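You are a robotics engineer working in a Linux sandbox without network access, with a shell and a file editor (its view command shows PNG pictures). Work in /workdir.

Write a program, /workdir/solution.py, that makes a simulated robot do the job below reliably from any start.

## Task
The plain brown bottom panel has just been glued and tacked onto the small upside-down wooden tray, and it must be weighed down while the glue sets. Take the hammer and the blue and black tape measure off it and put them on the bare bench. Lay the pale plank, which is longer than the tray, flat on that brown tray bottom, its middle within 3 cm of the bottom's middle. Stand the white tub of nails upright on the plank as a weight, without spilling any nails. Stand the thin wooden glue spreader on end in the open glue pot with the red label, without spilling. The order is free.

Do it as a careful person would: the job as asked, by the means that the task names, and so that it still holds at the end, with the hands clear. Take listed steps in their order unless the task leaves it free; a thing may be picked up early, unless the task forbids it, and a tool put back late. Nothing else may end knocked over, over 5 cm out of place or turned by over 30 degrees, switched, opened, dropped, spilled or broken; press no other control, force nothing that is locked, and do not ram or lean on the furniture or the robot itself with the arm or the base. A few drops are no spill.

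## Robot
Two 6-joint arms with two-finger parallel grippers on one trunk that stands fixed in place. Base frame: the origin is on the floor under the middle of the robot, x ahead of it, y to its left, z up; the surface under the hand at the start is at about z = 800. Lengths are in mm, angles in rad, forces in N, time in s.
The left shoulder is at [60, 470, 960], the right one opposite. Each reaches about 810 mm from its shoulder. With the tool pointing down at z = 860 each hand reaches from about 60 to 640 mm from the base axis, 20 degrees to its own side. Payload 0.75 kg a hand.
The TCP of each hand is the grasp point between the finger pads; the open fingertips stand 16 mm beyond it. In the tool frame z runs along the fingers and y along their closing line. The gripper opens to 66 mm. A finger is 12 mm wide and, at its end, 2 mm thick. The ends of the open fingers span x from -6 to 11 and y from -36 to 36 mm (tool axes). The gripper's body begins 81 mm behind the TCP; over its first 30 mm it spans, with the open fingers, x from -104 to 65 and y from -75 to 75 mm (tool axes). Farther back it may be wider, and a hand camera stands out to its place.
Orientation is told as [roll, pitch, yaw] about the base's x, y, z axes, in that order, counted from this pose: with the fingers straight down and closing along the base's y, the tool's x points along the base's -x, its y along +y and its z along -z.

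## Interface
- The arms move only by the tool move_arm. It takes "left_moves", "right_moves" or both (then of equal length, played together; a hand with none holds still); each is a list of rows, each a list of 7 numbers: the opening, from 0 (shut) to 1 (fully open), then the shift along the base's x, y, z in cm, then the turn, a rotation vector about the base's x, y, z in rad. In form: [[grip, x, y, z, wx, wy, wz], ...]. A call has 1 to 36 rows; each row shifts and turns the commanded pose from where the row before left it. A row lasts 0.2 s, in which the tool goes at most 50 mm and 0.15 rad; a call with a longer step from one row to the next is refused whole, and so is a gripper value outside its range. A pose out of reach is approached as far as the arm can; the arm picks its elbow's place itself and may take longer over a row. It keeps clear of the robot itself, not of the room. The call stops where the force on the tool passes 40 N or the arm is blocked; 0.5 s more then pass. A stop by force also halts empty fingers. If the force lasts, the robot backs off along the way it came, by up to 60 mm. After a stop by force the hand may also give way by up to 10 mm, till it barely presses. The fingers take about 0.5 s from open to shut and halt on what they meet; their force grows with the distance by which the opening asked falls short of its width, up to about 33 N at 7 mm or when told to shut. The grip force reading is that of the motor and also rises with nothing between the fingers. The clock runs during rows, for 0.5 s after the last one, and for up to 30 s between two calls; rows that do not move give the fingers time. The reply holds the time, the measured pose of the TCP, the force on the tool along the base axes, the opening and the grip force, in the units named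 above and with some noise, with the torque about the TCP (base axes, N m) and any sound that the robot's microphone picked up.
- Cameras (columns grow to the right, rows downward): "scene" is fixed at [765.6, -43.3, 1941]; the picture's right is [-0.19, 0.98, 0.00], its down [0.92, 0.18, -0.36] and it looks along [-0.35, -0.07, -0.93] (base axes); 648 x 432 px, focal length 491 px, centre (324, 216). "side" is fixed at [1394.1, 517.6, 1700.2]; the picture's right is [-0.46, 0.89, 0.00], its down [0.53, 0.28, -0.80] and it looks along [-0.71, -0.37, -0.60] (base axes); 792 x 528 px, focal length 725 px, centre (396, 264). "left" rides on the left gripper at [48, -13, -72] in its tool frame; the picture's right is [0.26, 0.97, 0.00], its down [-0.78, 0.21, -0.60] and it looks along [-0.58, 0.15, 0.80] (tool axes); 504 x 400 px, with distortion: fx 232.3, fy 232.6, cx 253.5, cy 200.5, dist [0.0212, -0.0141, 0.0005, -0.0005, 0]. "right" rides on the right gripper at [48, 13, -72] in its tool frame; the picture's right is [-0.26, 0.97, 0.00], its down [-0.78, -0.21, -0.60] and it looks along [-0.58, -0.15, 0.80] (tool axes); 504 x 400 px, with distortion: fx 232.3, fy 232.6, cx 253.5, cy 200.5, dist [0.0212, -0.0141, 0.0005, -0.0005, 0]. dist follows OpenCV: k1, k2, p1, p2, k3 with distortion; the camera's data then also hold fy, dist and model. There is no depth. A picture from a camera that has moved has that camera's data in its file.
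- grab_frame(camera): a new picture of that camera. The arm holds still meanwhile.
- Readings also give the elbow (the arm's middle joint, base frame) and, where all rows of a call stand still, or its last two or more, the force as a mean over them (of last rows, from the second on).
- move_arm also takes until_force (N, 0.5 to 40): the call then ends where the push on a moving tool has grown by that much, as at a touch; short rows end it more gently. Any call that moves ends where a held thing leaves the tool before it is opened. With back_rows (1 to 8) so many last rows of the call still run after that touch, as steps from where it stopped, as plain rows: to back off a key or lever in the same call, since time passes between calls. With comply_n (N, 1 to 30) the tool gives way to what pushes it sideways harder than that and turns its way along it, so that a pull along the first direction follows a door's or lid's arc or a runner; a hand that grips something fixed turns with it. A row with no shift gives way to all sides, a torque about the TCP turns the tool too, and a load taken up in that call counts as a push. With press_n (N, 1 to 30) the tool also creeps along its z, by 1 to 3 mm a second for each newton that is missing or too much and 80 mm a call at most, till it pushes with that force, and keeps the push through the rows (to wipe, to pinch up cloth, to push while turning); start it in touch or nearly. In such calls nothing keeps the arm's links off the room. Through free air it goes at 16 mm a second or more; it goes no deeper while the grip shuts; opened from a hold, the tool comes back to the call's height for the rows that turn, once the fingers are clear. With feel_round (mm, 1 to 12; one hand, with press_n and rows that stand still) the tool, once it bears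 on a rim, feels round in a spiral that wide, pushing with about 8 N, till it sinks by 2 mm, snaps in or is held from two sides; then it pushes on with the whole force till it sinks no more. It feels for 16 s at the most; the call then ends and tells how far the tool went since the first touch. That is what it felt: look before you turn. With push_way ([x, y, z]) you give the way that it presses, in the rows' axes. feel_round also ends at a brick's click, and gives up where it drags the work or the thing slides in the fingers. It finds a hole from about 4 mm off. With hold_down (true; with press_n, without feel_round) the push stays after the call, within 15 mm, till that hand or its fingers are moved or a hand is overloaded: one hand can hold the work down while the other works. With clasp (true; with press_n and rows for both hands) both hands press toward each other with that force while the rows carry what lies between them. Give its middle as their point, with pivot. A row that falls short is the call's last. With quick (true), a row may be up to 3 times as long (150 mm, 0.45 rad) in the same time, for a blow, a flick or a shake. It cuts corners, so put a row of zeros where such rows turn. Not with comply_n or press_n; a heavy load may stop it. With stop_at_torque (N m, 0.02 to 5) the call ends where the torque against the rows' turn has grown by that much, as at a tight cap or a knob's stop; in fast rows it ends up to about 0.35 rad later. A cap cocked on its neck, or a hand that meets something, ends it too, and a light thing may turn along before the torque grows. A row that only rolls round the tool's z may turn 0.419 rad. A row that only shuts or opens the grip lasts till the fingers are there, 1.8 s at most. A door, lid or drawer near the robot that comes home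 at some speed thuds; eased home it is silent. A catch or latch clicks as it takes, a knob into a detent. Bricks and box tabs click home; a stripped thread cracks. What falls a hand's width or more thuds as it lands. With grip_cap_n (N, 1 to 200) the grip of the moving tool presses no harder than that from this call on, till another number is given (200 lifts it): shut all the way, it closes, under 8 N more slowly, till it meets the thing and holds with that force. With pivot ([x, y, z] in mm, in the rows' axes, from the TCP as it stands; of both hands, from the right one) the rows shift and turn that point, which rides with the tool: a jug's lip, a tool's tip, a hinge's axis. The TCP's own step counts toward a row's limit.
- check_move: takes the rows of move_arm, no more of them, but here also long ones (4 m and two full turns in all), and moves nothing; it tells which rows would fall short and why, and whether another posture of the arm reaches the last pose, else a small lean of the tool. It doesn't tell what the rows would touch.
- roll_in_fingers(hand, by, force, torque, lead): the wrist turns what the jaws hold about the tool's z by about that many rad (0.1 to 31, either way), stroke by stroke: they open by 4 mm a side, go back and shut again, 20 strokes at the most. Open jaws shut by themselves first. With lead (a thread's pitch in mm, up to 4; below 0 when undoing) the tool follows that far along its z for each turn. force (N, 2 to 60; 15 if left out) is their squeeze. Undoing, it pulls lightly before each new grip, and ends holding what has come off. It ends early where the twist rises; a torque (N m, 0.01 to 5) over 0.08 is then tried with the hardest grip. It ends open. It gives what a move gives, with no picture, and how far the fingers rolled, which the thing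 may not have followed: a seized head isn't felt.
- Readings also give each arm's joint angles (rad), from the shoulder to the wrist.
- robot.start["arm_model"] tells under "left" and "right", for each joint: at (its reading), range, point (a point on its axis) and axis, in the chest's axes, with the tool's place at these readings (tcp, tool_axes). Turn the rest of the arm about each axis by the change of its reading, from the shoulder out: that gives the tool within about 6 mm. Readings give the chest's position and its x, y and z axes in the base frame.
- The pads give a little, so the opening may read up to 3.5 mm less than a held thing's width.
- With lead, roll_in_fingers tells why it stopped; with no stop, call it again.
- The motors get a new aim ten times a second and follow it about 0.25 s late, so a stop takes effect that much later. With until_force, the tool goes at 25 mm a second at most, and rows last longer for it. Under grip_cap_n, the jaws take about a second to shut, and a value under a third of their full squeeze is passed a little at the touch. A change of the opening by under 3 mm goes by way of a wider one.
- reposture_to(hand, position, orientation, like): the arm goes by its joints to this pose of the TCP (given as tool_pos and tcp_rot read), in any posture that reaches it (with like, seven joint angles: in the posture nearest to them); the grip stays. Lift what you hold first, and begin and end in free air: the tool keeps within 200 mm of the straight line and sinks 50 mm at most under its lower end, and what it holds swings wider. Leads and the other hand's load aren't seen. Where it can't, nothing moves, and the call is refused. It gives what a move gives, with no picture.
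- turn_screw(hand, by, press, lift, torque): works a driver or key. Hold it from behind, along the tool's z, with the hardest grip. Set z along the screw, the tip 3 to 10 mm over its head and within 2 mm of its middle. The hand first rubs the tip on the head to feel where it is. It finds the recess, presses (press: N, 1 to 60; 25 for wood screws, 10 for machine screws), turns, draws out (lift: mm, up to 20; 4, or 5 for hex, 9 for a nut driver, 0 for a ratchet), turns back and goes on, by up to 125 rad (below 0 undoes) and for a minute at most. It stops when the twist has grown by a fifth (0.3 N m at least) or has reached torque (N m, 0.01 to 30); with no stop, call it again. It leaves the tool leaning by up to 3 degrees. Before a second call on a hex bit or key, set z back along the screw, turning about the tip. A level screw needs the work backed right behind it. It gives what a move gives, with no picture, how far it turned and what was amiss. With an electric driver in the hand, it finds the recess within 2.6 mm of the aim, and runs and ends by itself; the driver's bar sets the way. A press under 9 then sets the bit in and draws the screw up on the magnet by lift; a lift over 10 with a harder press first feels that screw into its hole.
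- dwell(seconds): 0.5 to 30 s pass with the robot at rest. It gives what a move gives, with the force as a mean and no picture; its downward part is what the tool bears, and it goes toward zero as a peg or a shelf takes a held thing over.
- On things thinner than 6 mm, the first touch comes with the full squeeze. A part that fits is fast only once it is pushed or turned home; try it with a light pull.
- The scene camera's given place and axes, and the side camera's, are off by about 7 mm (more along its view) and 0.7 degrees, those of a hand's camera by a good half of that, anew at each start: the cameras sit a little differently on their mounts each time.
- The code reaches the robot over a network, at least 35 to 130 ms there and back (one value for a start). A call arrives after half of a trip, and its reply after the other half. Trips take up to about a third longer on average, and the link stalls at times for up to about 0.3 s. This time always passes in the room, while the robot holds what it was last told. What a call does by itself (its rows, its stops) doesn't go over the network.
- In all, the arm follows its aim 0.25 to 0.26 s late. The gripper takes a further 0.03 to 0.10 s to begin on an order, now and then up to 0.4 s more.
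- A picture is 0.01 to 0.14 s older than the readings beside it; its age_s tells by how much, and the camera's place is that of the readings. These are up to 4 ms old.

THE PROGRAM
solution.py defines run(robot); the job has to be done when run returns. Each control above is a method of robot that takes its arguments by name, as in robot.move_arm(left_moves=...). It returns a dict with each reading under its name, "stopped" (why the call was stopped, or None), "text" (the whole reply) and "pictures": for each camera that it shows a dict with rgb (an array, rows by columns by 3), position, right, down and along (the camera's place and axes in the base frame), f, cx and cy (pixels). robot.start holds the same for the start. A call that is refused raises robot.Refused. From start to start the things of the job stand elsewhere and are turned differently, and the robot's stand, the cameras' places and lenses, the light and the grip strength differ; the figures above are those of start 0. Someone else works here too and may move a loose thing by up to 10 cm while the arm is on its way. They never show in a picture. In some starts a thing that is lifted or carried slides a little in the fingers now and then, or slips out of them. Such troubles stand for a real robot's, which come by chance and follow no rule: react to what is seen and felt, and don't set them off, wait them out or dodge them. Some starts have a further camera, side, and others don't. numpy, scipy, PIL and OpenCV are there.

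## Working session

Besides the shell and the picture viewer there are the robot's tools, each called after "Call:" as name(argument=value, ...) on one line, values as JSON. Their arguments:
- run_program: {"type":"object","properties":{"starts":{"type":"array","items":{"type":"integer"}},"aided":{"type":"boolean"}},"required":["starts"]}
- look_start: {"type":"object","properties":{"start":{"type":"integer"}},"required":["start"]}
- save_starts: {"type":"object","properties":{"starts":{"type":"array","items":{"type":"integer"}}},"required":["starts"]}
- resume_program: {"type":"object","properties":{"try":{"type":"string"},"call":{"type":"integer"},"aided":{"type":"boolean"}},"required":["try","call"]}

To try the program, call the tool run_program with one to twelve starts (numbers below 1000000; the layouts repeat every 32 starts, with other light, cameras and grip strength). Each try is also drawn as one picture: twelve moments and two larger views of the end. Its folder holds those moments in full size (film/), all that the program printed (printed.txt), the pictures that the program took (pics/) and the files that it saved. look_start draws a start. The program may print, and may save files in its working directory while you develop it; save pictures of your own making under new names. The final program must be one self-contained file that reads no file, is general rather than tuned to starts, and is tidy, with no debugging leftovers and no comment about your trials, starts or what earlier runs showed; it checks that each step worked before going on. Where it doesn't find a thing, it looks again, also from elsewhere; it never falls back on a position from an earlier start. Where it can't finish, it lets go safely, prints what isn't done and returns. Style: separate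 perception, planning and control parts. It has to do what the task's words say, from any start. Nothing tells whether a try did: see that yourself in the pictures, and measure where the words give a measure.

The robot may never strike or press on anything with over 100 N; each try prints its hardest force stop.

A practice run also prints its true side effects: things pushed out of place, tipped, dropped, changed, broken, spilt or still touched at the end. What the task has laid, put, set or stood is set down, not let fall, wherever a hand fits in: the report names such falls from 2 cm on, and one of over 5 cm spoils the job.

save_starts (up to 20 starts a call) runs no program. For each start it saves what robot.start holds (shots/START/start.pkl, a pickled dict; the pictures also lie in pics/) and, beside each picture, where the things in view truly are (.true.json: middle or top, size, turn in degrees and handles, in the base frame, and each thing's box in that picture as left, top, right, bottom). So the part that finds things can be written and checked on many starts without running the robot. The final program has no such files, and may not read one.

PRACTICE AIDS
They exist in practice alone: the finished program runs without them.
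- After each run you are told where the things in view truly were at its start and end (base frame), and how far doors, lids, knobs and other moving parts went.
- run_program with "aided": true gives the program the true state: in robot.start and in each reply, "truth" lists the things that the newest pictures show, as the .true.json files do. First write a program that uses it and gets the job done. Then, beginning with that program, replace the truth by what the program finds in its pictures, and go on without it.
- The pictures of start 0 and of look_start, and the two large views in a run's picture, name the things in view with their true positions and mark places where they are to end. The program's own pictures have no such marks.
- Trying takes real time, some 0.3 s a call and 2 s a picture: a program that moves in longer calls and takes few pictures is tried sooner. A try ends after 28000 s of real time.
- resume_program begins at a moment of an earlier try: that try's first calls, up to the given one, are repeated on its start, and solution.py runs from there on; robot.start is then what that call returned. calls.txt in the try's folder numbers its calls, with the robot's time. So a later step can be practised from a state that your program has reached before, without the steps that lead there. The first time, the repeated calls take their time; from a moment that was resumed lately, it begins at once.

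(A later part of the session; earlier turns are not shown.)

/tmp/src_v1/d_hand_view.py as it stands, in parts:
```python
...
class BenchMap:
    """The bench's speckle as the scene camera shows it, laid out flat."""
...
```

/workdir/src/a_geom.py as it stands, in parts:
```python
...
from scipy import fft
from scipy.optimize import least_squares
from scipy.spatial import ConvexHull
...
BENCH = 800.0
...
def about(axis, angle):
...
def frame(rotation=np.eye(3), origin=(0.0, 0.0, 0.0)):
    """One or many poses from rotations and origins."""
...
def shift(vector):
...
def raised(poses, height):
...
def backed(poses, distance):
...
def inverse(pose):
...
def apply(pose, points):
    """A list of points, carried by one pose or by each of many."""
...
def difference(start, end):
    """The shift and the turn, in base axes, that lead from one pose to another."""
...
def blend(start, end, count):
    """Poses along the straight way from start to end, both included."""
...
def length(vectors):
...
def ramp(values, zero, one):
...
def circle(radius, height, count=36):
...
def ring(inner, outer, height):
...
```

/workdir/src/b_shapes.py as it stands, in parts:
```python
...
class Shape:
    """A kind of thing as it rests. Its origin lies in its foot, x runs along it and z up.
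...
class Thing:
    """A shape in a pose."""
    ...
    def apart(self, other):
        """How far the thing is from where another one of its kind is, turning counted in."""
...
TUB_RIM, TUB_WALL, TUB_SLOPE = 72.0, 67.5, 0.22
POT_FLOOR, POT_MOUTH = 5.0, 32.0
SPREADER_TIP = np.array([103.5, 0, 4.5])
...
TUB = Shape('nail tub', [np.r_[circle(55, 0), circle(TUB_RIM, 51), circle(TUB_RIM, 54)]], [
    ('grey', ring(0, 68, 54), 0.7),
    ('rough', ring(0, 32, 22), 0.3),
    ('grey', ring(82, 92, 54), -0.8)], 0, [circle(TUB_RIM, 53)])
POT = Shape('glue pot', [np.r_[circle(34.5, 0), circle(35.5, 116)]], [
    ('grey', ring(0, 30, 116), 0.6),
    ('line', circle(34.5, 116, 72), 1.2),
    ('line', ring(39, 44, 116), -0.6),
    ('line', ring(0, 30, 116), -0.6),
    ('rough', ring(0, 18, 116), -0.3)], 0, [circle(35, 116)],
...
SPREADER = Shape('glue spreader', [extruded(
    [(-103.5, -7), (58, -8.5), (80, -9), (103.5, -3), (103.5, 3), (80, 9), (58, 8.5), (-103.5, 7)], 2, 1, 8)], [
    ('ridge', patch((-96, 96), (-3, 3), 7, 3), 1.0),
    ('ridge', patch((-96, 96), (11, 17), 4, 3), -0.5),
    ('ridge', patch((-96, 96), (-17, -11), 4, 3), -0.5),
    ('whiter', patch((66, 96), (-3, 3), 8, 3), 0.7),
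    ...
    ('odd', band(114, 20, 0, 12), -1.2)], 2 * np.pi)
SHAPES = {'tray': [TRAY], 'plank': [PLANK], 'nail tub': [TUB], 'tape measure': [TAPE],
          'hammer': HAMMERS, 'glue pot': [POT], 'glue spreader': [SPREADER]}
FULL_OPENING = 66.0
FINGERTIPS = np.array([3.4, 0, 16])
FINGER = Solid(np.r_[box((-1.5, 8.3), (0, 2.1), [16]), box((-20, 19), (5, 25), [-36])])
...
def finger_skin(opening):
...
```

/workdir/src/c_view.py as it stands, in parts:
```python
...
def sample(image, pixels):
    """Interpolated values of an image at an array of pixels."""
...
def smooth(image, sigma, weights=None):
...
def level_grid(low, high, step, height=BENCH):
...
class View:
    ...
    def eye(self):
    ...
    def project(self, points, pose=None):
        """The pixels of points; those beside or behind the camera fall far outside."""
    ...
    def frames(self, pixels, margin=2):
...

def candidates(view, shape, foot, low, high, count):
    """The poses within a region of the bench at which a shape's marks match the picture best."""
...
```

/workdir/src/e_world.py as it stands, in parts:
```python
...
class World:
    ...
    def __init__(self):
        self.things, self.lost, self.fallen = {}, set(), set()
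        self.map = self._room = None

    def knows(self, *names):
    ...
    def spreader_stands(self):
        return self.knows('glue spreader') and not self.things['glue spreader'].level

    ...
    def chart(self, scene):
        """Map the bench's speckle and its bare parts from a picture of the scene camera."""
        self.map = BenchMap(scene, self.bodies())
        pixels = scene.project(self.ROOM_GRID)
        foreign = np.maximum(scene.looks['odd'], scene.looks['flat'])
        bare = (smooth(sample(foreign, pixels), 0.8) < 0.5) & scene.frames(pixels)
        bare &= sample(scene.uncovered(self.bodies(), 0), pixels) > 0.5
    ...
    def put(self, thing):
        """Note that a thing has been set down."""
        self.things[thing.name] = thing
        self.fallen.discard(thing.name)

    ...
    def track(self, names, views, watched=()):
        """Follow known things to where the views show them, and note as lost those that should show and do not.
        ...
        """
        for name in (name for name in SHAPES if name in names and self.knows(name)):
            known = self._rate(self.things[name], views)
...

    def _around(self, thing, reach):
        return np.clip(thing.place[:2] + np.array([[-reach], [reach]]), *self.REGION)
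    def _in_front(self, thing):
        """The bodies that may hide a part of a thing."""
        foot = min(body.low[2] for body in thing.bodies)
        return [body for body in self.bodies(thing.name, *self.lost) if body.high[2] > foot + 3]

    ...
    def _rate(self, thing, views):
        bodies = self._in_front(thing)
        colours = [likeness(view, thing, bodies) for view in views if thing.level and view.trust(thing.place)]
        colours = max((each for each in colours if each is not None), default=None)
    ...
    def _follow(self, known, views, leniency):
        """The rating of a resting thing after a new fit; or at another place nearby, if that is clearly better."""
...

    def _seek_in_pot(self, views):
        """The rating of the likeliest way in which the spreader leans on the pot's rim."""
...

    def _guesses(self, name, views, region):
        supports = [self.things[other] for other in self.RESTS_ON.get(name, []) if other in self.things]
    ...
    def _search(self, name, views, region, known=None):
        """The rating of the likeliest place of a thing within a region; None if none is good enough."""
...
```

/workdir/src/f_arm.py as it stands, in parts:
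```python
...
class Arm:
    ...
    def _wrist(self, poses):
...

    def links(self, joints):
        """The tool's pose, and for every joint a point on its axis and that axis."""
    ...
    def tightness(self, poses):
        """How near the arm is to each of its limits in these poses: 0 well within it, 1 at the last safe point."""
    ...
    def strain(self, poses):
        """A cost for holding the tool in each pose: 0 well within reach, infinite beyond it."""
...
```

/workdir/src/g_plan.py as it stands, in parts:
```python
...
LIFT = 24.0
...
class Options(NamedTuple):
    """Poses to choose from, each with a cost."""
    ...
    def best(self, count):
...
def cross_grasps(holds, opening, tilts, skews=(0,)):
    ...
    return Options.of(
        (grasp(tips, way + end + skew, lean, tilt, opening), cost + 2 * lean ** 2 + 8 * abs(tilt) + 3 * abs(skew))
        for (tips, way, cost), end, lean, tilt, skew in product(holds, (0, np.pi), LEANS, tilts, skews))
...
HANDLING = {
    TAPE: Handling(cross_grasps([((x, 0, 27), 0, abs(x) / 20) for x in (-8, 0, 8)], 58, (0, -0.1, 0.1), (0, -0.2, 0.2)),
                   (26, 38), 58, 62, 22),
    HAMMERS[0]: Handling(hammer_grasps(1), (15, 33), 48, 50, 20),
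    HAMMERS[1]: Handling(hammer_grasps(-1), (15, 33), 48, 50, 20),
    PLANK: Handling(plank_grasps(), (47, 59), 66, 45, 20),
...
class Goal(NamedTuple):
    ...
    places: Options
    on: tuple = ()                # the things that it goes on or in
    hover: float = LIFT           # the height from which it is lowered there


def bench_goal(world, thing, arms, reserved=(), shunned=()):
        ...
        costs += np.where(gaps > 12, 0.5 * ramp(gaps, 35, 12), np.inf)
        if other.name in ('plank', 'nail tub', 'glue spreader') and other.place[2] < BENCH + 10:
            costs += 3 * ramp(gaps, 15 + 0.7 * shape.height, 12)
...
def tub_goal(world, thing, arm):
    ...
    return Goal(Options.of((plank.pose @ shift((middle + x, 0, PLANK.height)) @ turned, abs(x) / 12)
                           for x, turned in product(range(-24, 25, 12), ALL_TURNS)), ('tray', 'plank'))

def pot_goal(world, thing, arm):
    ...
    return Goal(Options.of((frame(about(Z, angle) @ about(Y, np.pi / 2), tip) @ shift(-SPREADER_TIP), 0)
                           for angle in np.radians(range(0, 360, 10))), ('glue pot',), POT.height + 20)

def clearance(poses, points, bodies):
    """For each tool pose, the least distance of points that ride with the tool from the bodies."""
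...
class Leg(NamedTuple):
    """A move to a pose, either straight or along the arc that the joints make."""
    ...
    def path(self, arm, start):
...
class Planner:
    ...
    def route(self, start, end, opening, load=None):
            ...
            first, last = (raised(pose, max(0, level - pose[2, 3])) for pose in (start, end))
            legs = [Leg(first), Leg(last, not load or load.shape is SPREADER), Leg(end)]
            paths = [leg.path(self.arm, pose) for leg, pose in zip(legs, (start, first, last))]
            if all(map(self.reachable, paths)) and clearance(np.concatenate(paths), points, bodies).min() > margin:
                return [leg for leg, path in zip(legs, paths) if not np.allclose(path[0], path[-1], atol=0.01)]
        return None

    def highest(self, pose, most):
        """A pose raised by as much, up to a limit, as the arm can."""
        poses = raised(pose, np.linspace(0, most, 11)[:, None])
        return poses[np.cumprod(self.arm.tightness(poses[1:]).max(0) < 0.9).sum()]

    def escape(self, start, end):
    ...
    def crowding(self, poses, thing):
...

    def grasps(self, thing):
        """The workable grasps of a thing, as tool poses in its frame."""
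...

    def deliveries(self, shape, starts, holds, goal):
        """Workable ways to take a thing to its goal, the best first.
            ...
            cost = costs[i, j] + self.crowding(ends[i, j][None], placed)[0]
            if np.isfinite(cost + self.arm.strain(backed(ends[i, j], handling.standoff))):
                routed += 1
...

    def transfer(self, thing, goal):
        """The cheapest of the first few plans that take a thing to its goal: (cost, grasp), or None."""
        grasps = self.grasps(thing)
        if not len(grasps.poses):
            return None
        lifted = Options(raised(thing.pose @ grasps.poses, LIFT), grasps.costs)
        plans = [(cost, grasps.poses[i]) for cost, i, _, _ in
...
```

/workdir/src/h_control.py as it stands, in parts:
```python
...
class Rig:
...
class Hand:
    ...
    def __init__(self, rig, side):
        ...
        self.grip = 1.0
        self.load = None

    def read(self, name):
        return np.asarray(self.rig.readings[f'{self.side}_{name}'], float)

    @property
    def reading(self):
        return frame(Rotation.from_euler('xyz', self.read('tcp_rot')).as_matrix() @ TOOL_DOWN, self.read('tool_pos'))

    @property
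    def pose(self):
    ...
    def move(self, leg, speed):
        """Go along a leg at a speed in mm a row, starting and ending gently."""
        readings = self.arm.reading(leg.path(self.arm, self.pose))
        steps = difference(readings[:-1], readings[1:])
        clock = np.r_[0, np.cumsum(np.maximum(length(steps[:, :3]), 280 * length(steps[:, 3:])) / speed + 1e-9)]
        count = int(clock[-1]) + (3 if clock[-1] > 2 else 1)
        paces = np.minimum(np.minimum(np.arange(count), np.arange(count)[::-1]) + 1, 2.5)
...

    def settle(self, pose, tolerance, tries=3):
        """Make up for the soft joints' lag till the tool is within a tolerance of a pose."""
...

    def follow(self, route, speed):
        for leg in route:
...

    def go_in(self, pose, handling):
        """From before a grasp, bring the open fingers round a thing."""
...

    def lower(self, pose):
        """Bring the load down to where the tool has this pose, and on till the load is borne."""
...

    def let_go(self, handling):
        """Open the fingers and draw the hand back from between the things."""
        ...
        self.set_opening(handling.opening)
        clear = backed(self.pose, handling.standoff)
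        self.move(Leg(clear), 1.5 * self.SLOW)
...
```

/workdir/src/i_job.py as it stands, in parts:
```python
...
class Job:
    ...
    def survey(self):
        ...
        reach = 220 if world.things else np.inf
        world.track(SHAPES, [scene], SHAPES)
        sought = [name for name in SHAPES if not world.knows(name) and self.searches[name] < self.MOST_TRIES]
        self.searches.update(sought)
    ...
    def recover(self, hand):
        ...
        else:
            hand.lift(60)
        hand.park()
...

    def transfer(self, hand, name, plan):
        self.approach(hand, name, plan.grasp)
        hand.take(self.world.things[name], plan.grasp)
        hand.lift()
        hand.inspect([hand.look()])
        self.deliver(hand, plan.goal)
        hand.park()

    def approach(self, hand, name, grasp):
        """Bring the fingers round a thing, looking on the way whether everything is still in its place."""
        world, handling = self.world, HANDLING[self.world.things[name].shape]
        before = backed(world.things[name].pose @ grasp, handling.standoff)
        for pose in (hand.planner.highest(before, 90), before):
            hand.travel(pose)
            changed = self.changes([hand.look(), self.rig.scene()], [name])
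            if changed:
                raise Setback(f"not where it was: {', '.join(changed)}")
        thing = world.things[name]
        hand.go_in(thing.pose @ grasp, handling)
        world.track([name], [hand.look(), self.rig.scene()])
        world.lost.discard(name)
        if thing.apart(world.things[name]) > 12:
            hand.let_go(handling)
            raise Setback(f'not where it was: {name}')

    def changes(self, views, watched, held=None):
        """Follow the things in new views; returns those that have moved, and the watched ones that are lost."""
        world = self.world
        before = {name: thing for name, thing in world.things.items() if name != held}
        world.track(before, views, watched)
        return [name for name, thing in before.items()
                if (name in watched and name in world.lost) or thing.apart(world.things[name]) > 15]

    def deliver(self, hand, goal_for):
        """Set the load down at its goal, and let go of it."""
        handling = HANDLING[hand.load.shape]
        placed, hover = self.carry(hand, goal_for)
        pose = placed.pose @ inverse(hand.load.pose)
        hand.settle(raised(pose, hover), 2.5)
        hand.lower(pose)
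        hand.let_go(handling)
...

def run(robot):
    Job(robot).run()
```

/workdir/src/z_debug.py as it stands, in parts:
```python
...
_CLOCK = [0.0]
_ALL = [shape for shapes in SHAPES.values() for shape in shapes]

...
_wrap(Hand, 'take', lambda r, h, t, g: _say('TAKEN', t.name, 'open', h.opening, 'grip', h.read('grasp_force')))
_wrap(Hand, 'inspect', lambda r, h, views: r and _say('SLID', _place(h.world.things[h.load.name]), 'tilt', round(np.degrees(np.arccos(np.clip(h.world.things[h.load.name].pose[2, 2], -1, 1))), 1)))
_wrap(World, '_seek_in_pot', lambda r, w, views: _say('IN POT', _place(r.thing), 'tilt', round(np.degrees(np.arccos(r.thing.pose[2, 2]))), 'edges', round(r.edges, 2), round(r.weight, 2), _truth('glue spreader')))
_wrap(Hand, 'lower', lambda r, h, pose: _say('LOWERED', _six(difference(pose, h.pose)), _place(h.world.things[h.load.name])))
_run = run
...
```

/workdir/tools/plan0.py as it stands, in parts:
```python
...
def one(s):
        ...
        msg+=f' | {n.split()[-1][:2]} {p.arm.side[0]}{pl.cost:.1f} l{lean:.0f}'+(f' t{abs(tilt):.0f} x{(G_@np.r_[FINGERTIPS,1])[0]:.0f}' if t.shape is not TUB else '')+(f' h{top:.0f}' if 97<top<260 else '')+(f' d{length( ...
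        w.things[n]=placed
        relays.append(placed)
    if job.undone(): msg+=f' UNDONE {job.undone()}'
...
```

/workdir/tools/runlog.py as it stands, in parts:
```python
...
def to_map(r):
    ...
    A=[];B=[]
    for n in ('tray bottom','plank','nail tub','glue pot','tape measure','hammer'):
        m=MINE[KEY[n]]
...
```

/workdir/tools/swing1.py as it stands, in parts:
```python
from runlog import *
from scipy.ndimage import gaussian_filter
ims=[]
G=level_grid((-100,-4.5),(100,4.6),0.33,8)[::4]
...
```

View /workdir/view/a.png

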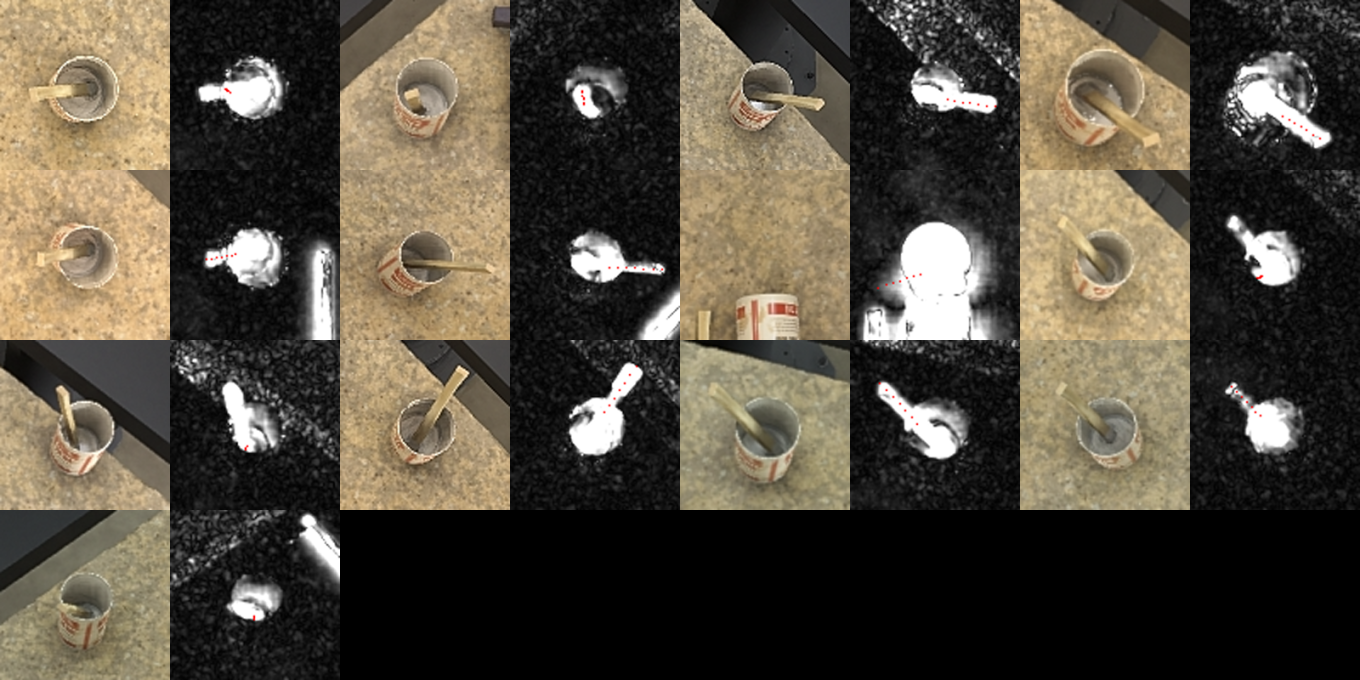

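```bash
cd /workdir && python3 - <<'EOF'
import re
def sub(f,a,b,c=1):
    s=open('src/'+f).read(); assert a in s,(f,a); open('src/'+f,'w').write(s.replace(a,b,c))
def cut(f,a,b,new=''):
    s=open('src/'+f).read(); i=s.index(a); j=s.index(b,i) if b else len(s); open('src/'+f,'w').write(s[:i]+new+s[j:])

sub('a_geom.py',"from scipy.optimize","from scipy.ndimage import gaussian_filter\nfrom scipy.optimize")
sub('b_shapes.py',"POT_FLOOR, POT_MOUTH = 5.0, 32.0","POT_FLOOR = 5.0")
sub('b_shapes.py',"SHAPES = {","""SPREADER_IN_POT = Shape('glue spreader', [np.r_[circle(32, POT.height, 12), circle(72, 210, 12)]], [], 0)
SHAPES = {""")
sub('b_shapes.py',"""
    @property
    def level(self):
        return self.pose[2, 2] > 0.7
""","")
sub('c_view.py',"def candidates(view,",'''def change(before, after, points):
    """The share of the points at which two views of a fixed camera differ."""
    tones = smooth(after.tones - before.tones, 0.7)
    tones = sample(tones, after.project(points)) - np.median(tones, (0, 1))
    return ramp(length(tones / (0.12, 0.04, 0.07)), 0.3, 0.9).mean()


def candidates(view,''')
open('src/d_hand_view.py','a').write('''

def has_swung(before, after, mount, spreader):
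    """Whether the spreader has swung between the finger pads, by its grain in two views of the hand's camera.

    The camera's mount and the spreader's pose in the first view are given in the tool's frame.
    """
    face = level_grid((-100, -4.5), (100, 4.6), 0.33, SPREADER.height)[::4]
    line = apply(spreader, face.mean(1))
    face = face[(length(line - mount[:3, 3]) < 115) & (length(line - FINGERTIPS) > 12)
                & before.frames(before.project(line, mount), 8)]

    def grain(view, swing):
        pose = shift(PADS) @ frame(about(Y, swing)) @ shift(-PADS) @ spreader
        light = gaussian_filter(sample(smooth(view.tones[..., 0], 0.7), view.project(apply(pose, face), mount)), (2, 0))
        streaks = np.tanh((light - gaussian_filter(light, (0, 5))) / 0.03).ravel()
        return streaks / (length(streaks) + 1e-9)

    scores = [grain(before, 0) @ grain(after, swing) for swing in np.radians([0, *range(-40, 41, 4)])]
    return scores[0] < max(scores) - 0.12 or scores[0] < 0.25
''')
sub('b_shapes.py',"FINGERTIPS = np.array([3.4, 0, 16])","FINGERTIPS, PADS = np.array([(3.4, 0, 16), (3.4, 0, 10)])")

# world
sub('e_world.py',"self.map = self._room = None","self.map = self._room = self._backdrop = None")
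sub('e_world.py',"not self.things['glue spreader'].level","self.things['glue spreader'].shape is SPREADER_IN_POT")
sub('e_world.py',"""        self.map = BenchMap(scene, self.bodies())
""","""        self.map = BenchMap(scene, self.bodies())
        if not self.spreader_stands():
            self._backdrop = scene
""")
sub('e_world.py','''        """Note that a thing has been set down."""
        self.things[thing.name] = thing
''','''        """Note that a thing has been set down. The spreader, once let go of in the pot, may lean any way."""
        upended = thing.shape is SPREADER and thing.top > BENCH + POT.height
        self.things[thing.name] = Thing(SPREADER_IN_POT, self.things['glue pot'].pose) if upended else thing
''')
cut('e_world.py',"        for name in (name for name in SHAPES if name in names and self.knows(name)):","    def _around",'''        for name in SHAPES:
            if name not in names or not self.knows(name) or self.things[name].shape is SPREADER_IN_POT:
                continue
            known = self._rate(self.things[name], views)
            if known.weight < 0.15 or (name not in watched and known.edges > 0.6):
                continue
            known = self._follow(known, views, 0.03 if name in watched else -0.1)
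            self.things[name] = known.thing
            if known.edges < 0.42 and known.weight > 0.4:
                self.lost.add(name)

    def check_pot(self, scene):
        """Note the spreader as lost unless the pot's mouth, and little round it, has changed since it was empty."""
        if self.spreader_stands():
            mouth, around = (change(self._backdrop, scene, self.things['glue pot'].place + ring(*radii, POT.height))
                             for radii in ((0, 30), (42, 54)))
            if mouth - around < 0.15 or around > 0.45:
                self.lost.add('glue spreader')

    def find(self, names, views, reach):
        """Seek things within a reach of where they last were, or all over the bench if they are yet unseen."""
        for name in (name for name in SHAPES if name in names):
            last = self.things.get(name)
            found = self._search(name, views, self._around(last, reach) if last else self.REGION)
            if found:
                self.things[name] = found.thing
                self.lost.discard(name)
            elif last:
                self.lost.add(name)

''')
cut('e_world.py',"    def _seek_in_pot","    def _guesses")
sub('e_world.py',"if thing.level and view.trust","if view.trust")
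sub('e_world.py',"""        foot = min(body.low[2] for body in thing.bodies)
        return [body for body in self.bodies(thing.name, *self.lost) if body.high[2] > foot + 3]""","""        return [body for body in self.bodies(thing.name, *self.lost) if body.high[2] > thing.place[2] + 3]""")

# arm
sub('f_arm.py','''    def links(self, joints):''','''    def stretch(self, poses):
        return length(self._wrist(poses))

    def links(self, joints):''')

# plan
sub('g_plan.py',"cost + 2 * lean ** 2 + 8 * abs(tilt) + 3 * abs(skew))","cost + 2 * lean ** 2 + (8 + 6 * cost) * abs(tilt) + 3 * abs(skew))")
sub('g_plan.py',"""    hover: float = LIFT           # the height from which it is lowered there
""","""    hover: float = LIFT           # the height from which it is lowered there
    retreat: float = 0.0          # how much farther than usual the hand backs off from there
""")
sub('g_plan.py',"on: tuple = ()                # the things that it goes on or in","on: tuple = ()                # the thing that it goes on or in")
sub('g_plan.py',"('tray', 'plank'))","('plank',))")
sub('g_plan.py',"('glue pot',), POT.height + 20)","('glue pot',), POT.height + 28, 60)")
sub('g_plan.py',"""            legs = [Leg(first), Leg(last, not load or load.shape is SPREADER), Leg(end)]
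            paths = [leg.path(self.arm, pose) for leg, pose in zip(legs, (start, first, last))]
""","""            legs = [Leg(first), Leg(last, not load or load.shape is SPREADER), Leg(end)]
            if not legs[1].by_joints and length(difference(first, last)[3:]) > 2.5:
                legs.insert(1, Leg(blend(first, last, 3)[1]))
            paths = [leg.path(self.arm, before.end) for before, leg in zip([Leg(start), *legs], legs)]
""")
sub('g_plan.py',"""        return poses[np.cumprod(self.arm.tightness(poses[1:]).max(0) < 0.9).sum()]
""","""        tightness = self.arm.tightness(poses).max(0)
        return poses[np.cumprod(tightness[1:] < max(0.9, tightness[0] + 0.12)).sum()]
""")
cut('g_plan.py',"    def grasps(self, thing):","    def deliveries",'''    def grasps(self, thing, goal):
        """The workable grasps of a thing that promise best for taking it to a goal, as tool poses in its frame."""
        handling = HANDLING[thing.shape]
        poses = thing.pose @ handling.grasps.poses
        costs = handling.grasps.costs + np.max([self.arm.strain(stage) for stage in (
            poses, backed(poses, handling.standoff), raised(poses, 30))], 0)
        grasps, costs = Options(handling.grasps.poses, costs).best(700)
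        if not len(grasps):
            return Options(grasps, costs)
        some = np.s_[::len(goal.places.poses) // 50 + 1]
        hovers = raised(goal.places.poses[some] @ grasps[:, None], goal.hover)
        onward = np.minimum((goal.places.costs[some] + self.arm.strain(hovers)).min(1), 12)
        kept = np.argsort(costs + onward)[:300]
        grasps, costs, onward = grasps[kept], costs[kept] + self.crowding(thing.pose @ grasps[kept], thing), onward[kept]
        for share in () if thing.shape is TUB else (0, 0.3, 0.6):
            gaps = clearance(backed(grasps, share * handling.standoff), finger_skin(handling.opening), thing.shape.bodies)
            costs[gaps < 2.5] = np.inf
        kept = np.argsort(costs + onward)[:min(60, np.isfinite(costs).sum())]
        return Options(grasps[kept], costs[kept])

''')
sub('g_plan.py',"backed(ends[i, j], handling.standoff))):","backed(ends[i, j], handling.standoff + goal.retreat))):")
sub('g_plan.py',"""        grasps = self.grasps(thing)
        if not len(grasps.poses):
            return None
""","""        grasps = self.grasps(thing, goal) if len(goal.places.poses) else goal.places
        if not len(grasps.poses):
            return None
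""")

# control
sub('h_control.py',"""        clock = np.r_[0, np.cumsum(np.maximum(length(steps[:, :3]), 280 * length(steps[:, 3:])) / speed + 1e-9)]
""","""        speeds = np.interp(self.arm.stretch(readings[1:]), (510, 570), (speed, 7))
        clock = np.r_[0, np.cumsum(np.maximum(length(steps[:, :3]), 280 * length(steps[:, 3:])) / speeds + 1e-9)]
""")
sub('h_control.py','"""Go along a leg at a speed in mm a row, starting and ending gently."""','"""Go along a leg at a speed in mm a row, gently at its ends and where the arm is stretched."""')
cut('h_control.py',"    def settle(","    def follow",'''    def miss(self, pose):
        miss = difference(self.pose, pose)
        return max(length(miss[:3]), 80 * length(miss[3:]))

    def settle(self, pose, tolerance, tries=3):
        """Make up for the soft joints' lag till the tool is within a tolerance of a pose."""
        for _ in range(tries):
            if self.miss(pose) > tolerance:
                self.move(Leg(pose), self.SLOW)
        if self.miss(pose) > 4 * tolerance + 5:
            raise Stop(f'the {self.side} hand fell short of its aim')

''')
cut('h_control.py',"    def go_in(","    def lower(",'''    def go_in(self, pose):
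        """From just before a grasp, bring the open fingers round a thing."""
        for distance in (16, 6):
            self.move(Leg(backed(pose, distance)), self.SLOW)
        self.settle(pose, 1.5, 2)

    def take(self, thing, grasp):
        """Shut the fingers on a thing, and check by their opening that they have it."""
        handling = HANDLING[thing.shape]
        self.set_opening(0)
        if not handling.width[0] < self.opening < handling.width[1]:
            self.let_go(handling)
            raise Setback(f'the fingers missed the {thing.name}')
        self.hold(Thing(thing.shape, inverse(aligned(thing.shape, grasp))))
        self.first_sight = self.look() if thing.shape is SPREADER else None

    def check_hold(self, view):
        """Make sure that the spreader, which has to go into a narrow mouth, still sits as it was taken."""
        if self.first_sight and has_swung(self.first_sight, view, self.mount, self.load.pose):
            self.first_sight = None
            raise Setback('the glue spreader has swung in the fingers')

    def rise_to(self, height):
        """Go straight up, aiming beyond the height by what the arm lags at this reach."""
        if height > self.pose[2, 3] + 3:
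            lifted = self.planner.highest(self.pose, height - self.pose[2, 3])
            self.move(Leg(raised(lifted, 0.04 * length((lifted[:3, 3] - self.arm.shoulder)[:2]))), self.SLOW)
            self.settle(lifted, 6, 2)

''')
sub('h_control.py',"        self.load = None\n\n    def read","        self.load = self.first_sight = None\n\n    def read")
sub('h_control.py',"def let_go(self, handling):","def let_go(self, handling, retreat=0.0):")
sub('h_control.py',"clear = backed(self.pose, handling.standoff)","clear = backed(self.pose, handling.standoff + retreat)")

# job
sub('i_job.py',"        world.track(SHAPES, [scene], SHAPES)\n","        world.check_pot(scene)\n        world.track(SHAPES, [scene], SHAPES)\n")
sub('i_job.py',"hand.lift(60)","hand.rise_to(hand.pose[2, 3] + 60)")
cut('i_job.py',"    def transfer(","def run(robot)",'''    def transfer(self, hand, name, plan):
        self.approach(hand, name, plan.grasp)
        hand.take(self.world.things[name], plan.grasp)
        self.deliver(hand, plan.goal)
        hand.park()

    def approach(self, hand, name, grasp):
        """Bring the fingers round a thing, looking on the way whether everything is still in its place."""
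        things, handling = self.world.things, HANDLING[self.world.things[name].shape]
        before = backed(things[name].pose @ grasp, handling.standoff)
        for pose in (hand.planner.highest(before, 90), before):
            hand.travel(pose)
            changed = self.changes([hand.look(), self.rig.scene()], [name])
            if changed:
                raise Setback(f"not where it was: {', '.join(changed)}")
        hand.set_opening(handling.opening)
        hand.settle(backed(things[name].pose @ grasp, handling.standoff - 16), 2.5)
        self.check_close_up(hand, name)
        hand.go_in(things[name].pose @ grasp)
        self.check_close_up(hand, name)

    def check_close_up(self, hand, name):
        """With the hand close over a thing and hiding much of it, give way only if it shows in another place."""
        world, thing = self.world, self.world.things[name]
        world.track([name], [hand.look(), self.rig.scene()])
        world.lost.discard(name)
        if thing.apart(world.things[name]) > 12:
            hand.let_go(HANDLING[thing.shape])
            raise Setback(f'not where it was: {name}')

    def changes(self, views, watched, held=None):
        """Follow the things in new views; returns those that have moved, and the watched ones that are lost."""
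        world = self.world
        before = {name: thing for name, thing in world.things.items() if name != held}
        world.track(before, views, watched)
        return [name for name, thing in before.items()
                if (name in watched and name in world.lost) or thing.apart(world.things[name]) > 15]

    def deliver(self, hand, goal_for):
        """Set the load down at its goal, and let go of it."""
        goal, placed = self.carry(hand, goal_for)
        pose = placed.pose @ inverse(hand.load.pose)
        hand.settle(raised(pose, goal.hover), 2.5)
        hand.lower(pose)
        self.world.put(placed)
        hand.let_go(HANDLING[placed.shape], goal.retreat)

    def carry(self, hand, goal_for):
        """Lift the load, take it to above its goal and make sure of both from there. Returns the goal and the place."""
        world, name = self.world, hand.load.name
        height = hand.pose[2, 3] + LIFT
        for _ in range(5):
            try:
                hand.rise_to(height)
                goal = goal_for(world, world.things[name], hand.arm)
                delivery = hand.planner.delivery(hand.pose, hand.load, goal)
                if delivery is None:
                    raise Setback(f'no clear way for the {name}')
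                placed, route = delivery
                hand.follow(route, HANDLING[placed.shape].speed)
            except Stop as reason:
                print('Setback:', reason)
                height, placed = max(height, hand.pose[2, 3] + 10), None
            views = [hand.look(), self.rig.scene()]
            changed = self.changes(views, goal.on if placed else (), name)
            if placed and not world.knows(*goal.on):
                break
            if placed and not changed:
                if goal.on:
                    hand.check_hold(views[0])
                return goal, placed
        raise Setback(f'the place for the {name} cannot be made sure of')


''')
cut('z_debug.py',"_wrap(Hand, 'inspect'","_wrap(Hand, 'lower'","""_wrap(None, 'change', lambda r, *a: _say('change', round(r, 2)))
_wrap(None, 'has_swung', lambda r, *a: _say('swung', r))
_wrap(Hand, 'settle', lambda r, h, pose, tol, *a: _say('  settled', tol, round(h.miss(pose), 1)))
""")
sub('z_debug.py',"_ALL = [shape for shapes in SHAPES.values() for shape in shapes]","_ALL = [shape for shapes in SHAPES.values() for shape in shapes] + [SPREADER_IN_POT]")
EOF
sed -i 's/^ALL=.*/ALL=[shape for shapes in SHAPES.values() for shape in shapes]+[SPREADER_IN_POT]/' tools/runlog.py
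sed -i 's/  send\\|  learn/  send\\|  settled\\|  learn/' tools/dbg.sh
python3 - <<'EOF'
s=open('/workdir/tools/plan0.py').read()
s=s.replace("w.things[n]=placed\n","w.put(placed)\n")
open('/workdir/tools/plan0.py','w').write(s)
EOF
python3 tools/build.py; cd tools; export OMP_NUM_THREADS=1; python3 - <<'EOF'
from runlog import *
for name in sorted(os.path.basename(x) for x in glob.glob('/workdir/runs/01[45]_*')):
    r=Run(name); C=[s['call'] for s in r.states]; sc=[s['call'] for s in r.states if s['camera']=='scene' and s['call']-1 not in C]
    aft=next((c for c in sc if r.things(c).get('glue spreader',Thing(SPREADER,np.eye(4))).pose[2,2]<0.7),None)
    if aft is None: continue
    i=sc.index(aft); pot=r.things(aft)['glue pot']
    f=lambda a,b:[round(float(change(r.view(a),r.view(b),pot.place+ring(*q,116))),2) for q in((0,30),(42,54))]
    S=[s for s in r.states if s.get('load') and ALL[s['load'][0]] is SPREADER]; b=[s for s in S if s['things']['glue spreader'][1][2,3]>1000][0]; a=[s for s in S if s['call']<b['call']][-2 if name<'015' else -1]
    print(name,f(sc[i-1],aft),f(sc[i-2],sc[i-1]),has_swung(r.view(a['call']),r.view(b['call']),a['mount'],a['load'][1]))
EOF
time timeout 560 python3 plan0.py 1 26 8 13 15 4 7 25
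```

```text
1901 lines
014_start33 [0.88, 0.06] [0.0, 0.0] False
014_start37 [0.53, 0.0] [0.0, 0.0] False
014_start47 [0.9, 0.12] [0.01, 0.02] True
015_start57 [0.75, 0.13] [0.0, 0.01] False
015_start58 [0.96, 0.06] [0.0, 0.0] False
015_start65 [0.94, 0.04] [0.0, 0.0] False
015_start68 [1.0, 0.52] [0.0, 0.0] False
015_start71 [0.91, 0.06] [0.0, 0.17] False
015_start72 [0.85, 0.17] [0.0, 0.05] False
015_start75 [0.95, 0.06] [0.0, 0.0] False
015_start76 [0.86, 0.07] [0.0, 0.17] False
015_start77 [0.89, 0.05] [0.0, 0.0] False
015_start78 [0.79, 0.01] [0.0, 0.0] False
  1 | me r2.6 l34 t0 x0 | ha r12.0 l52 t0 x0 d313 | pl r6.7 l-28 t0 x-45 23s | tu l3.6 l45 | sp l1.5 l30 t0 x-42
 26 | me r3.4 l-20 t0 x0 | ha l7.7 l46 t0 x0 d295 | pl r8.0 l-27 t11 x0 10s | tu l2.5 l39 | sp l3.6 l-0 t0 x-42
  8 | me r1.8 l-0 t0 x0 | ha r3.3 l-28 t0 x26 d274 | pl r2.7 l28 t4 x0 | tu l3.1 l39 | sp l1.1 l30 t0 x-42
 13 | me r1.6 l-0 t0 x0 | ha r3.6 l-28 t0 x26 d185 | pl r2.6 l-20 t0 x0 | tu l2.0 l19 h99 | tu r0.1 l-0 | sp l1.2 l30 t0 x-42
 15 | me r1.8 l-10 t0 x0 | ha r5.2 l-28 t6 x26 d253 | pl r5.9 l-10 t11 x0 18s | tu l1.6 l-10 h99 16s | tu r0.2 l-0 | sp l1.1 l20 t0 x-42
  4 | me r1.9 l-10 t0 x0 | ha r5.0 l-28 t6 x26 d265 | pl r1.8 l-28 t0 x0 | tu l1.3 l-27 | sp l1.9 l10 t0 x-42
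  7 | me r1.9 l-0 t0 x0 | ha r3.5 l-28 t0 x26 d255 | pl r1.2 l20 t0 x0 | tu l3.8 l50 | sp l2.0 l10 t0 x-42
 25 | me r3.3 l-0 t0 x0 | ha r5.8 l-20 t0 x26 d386 | pl r5.4 l-0 t4 x0 9s | tu l1.3 l-0 h99 12s | tu r0.2 l-0 | sp l2.0 l10 t0 x-42
real	1m58.479s
user	3m11.159s
sys	0m7.019s
```

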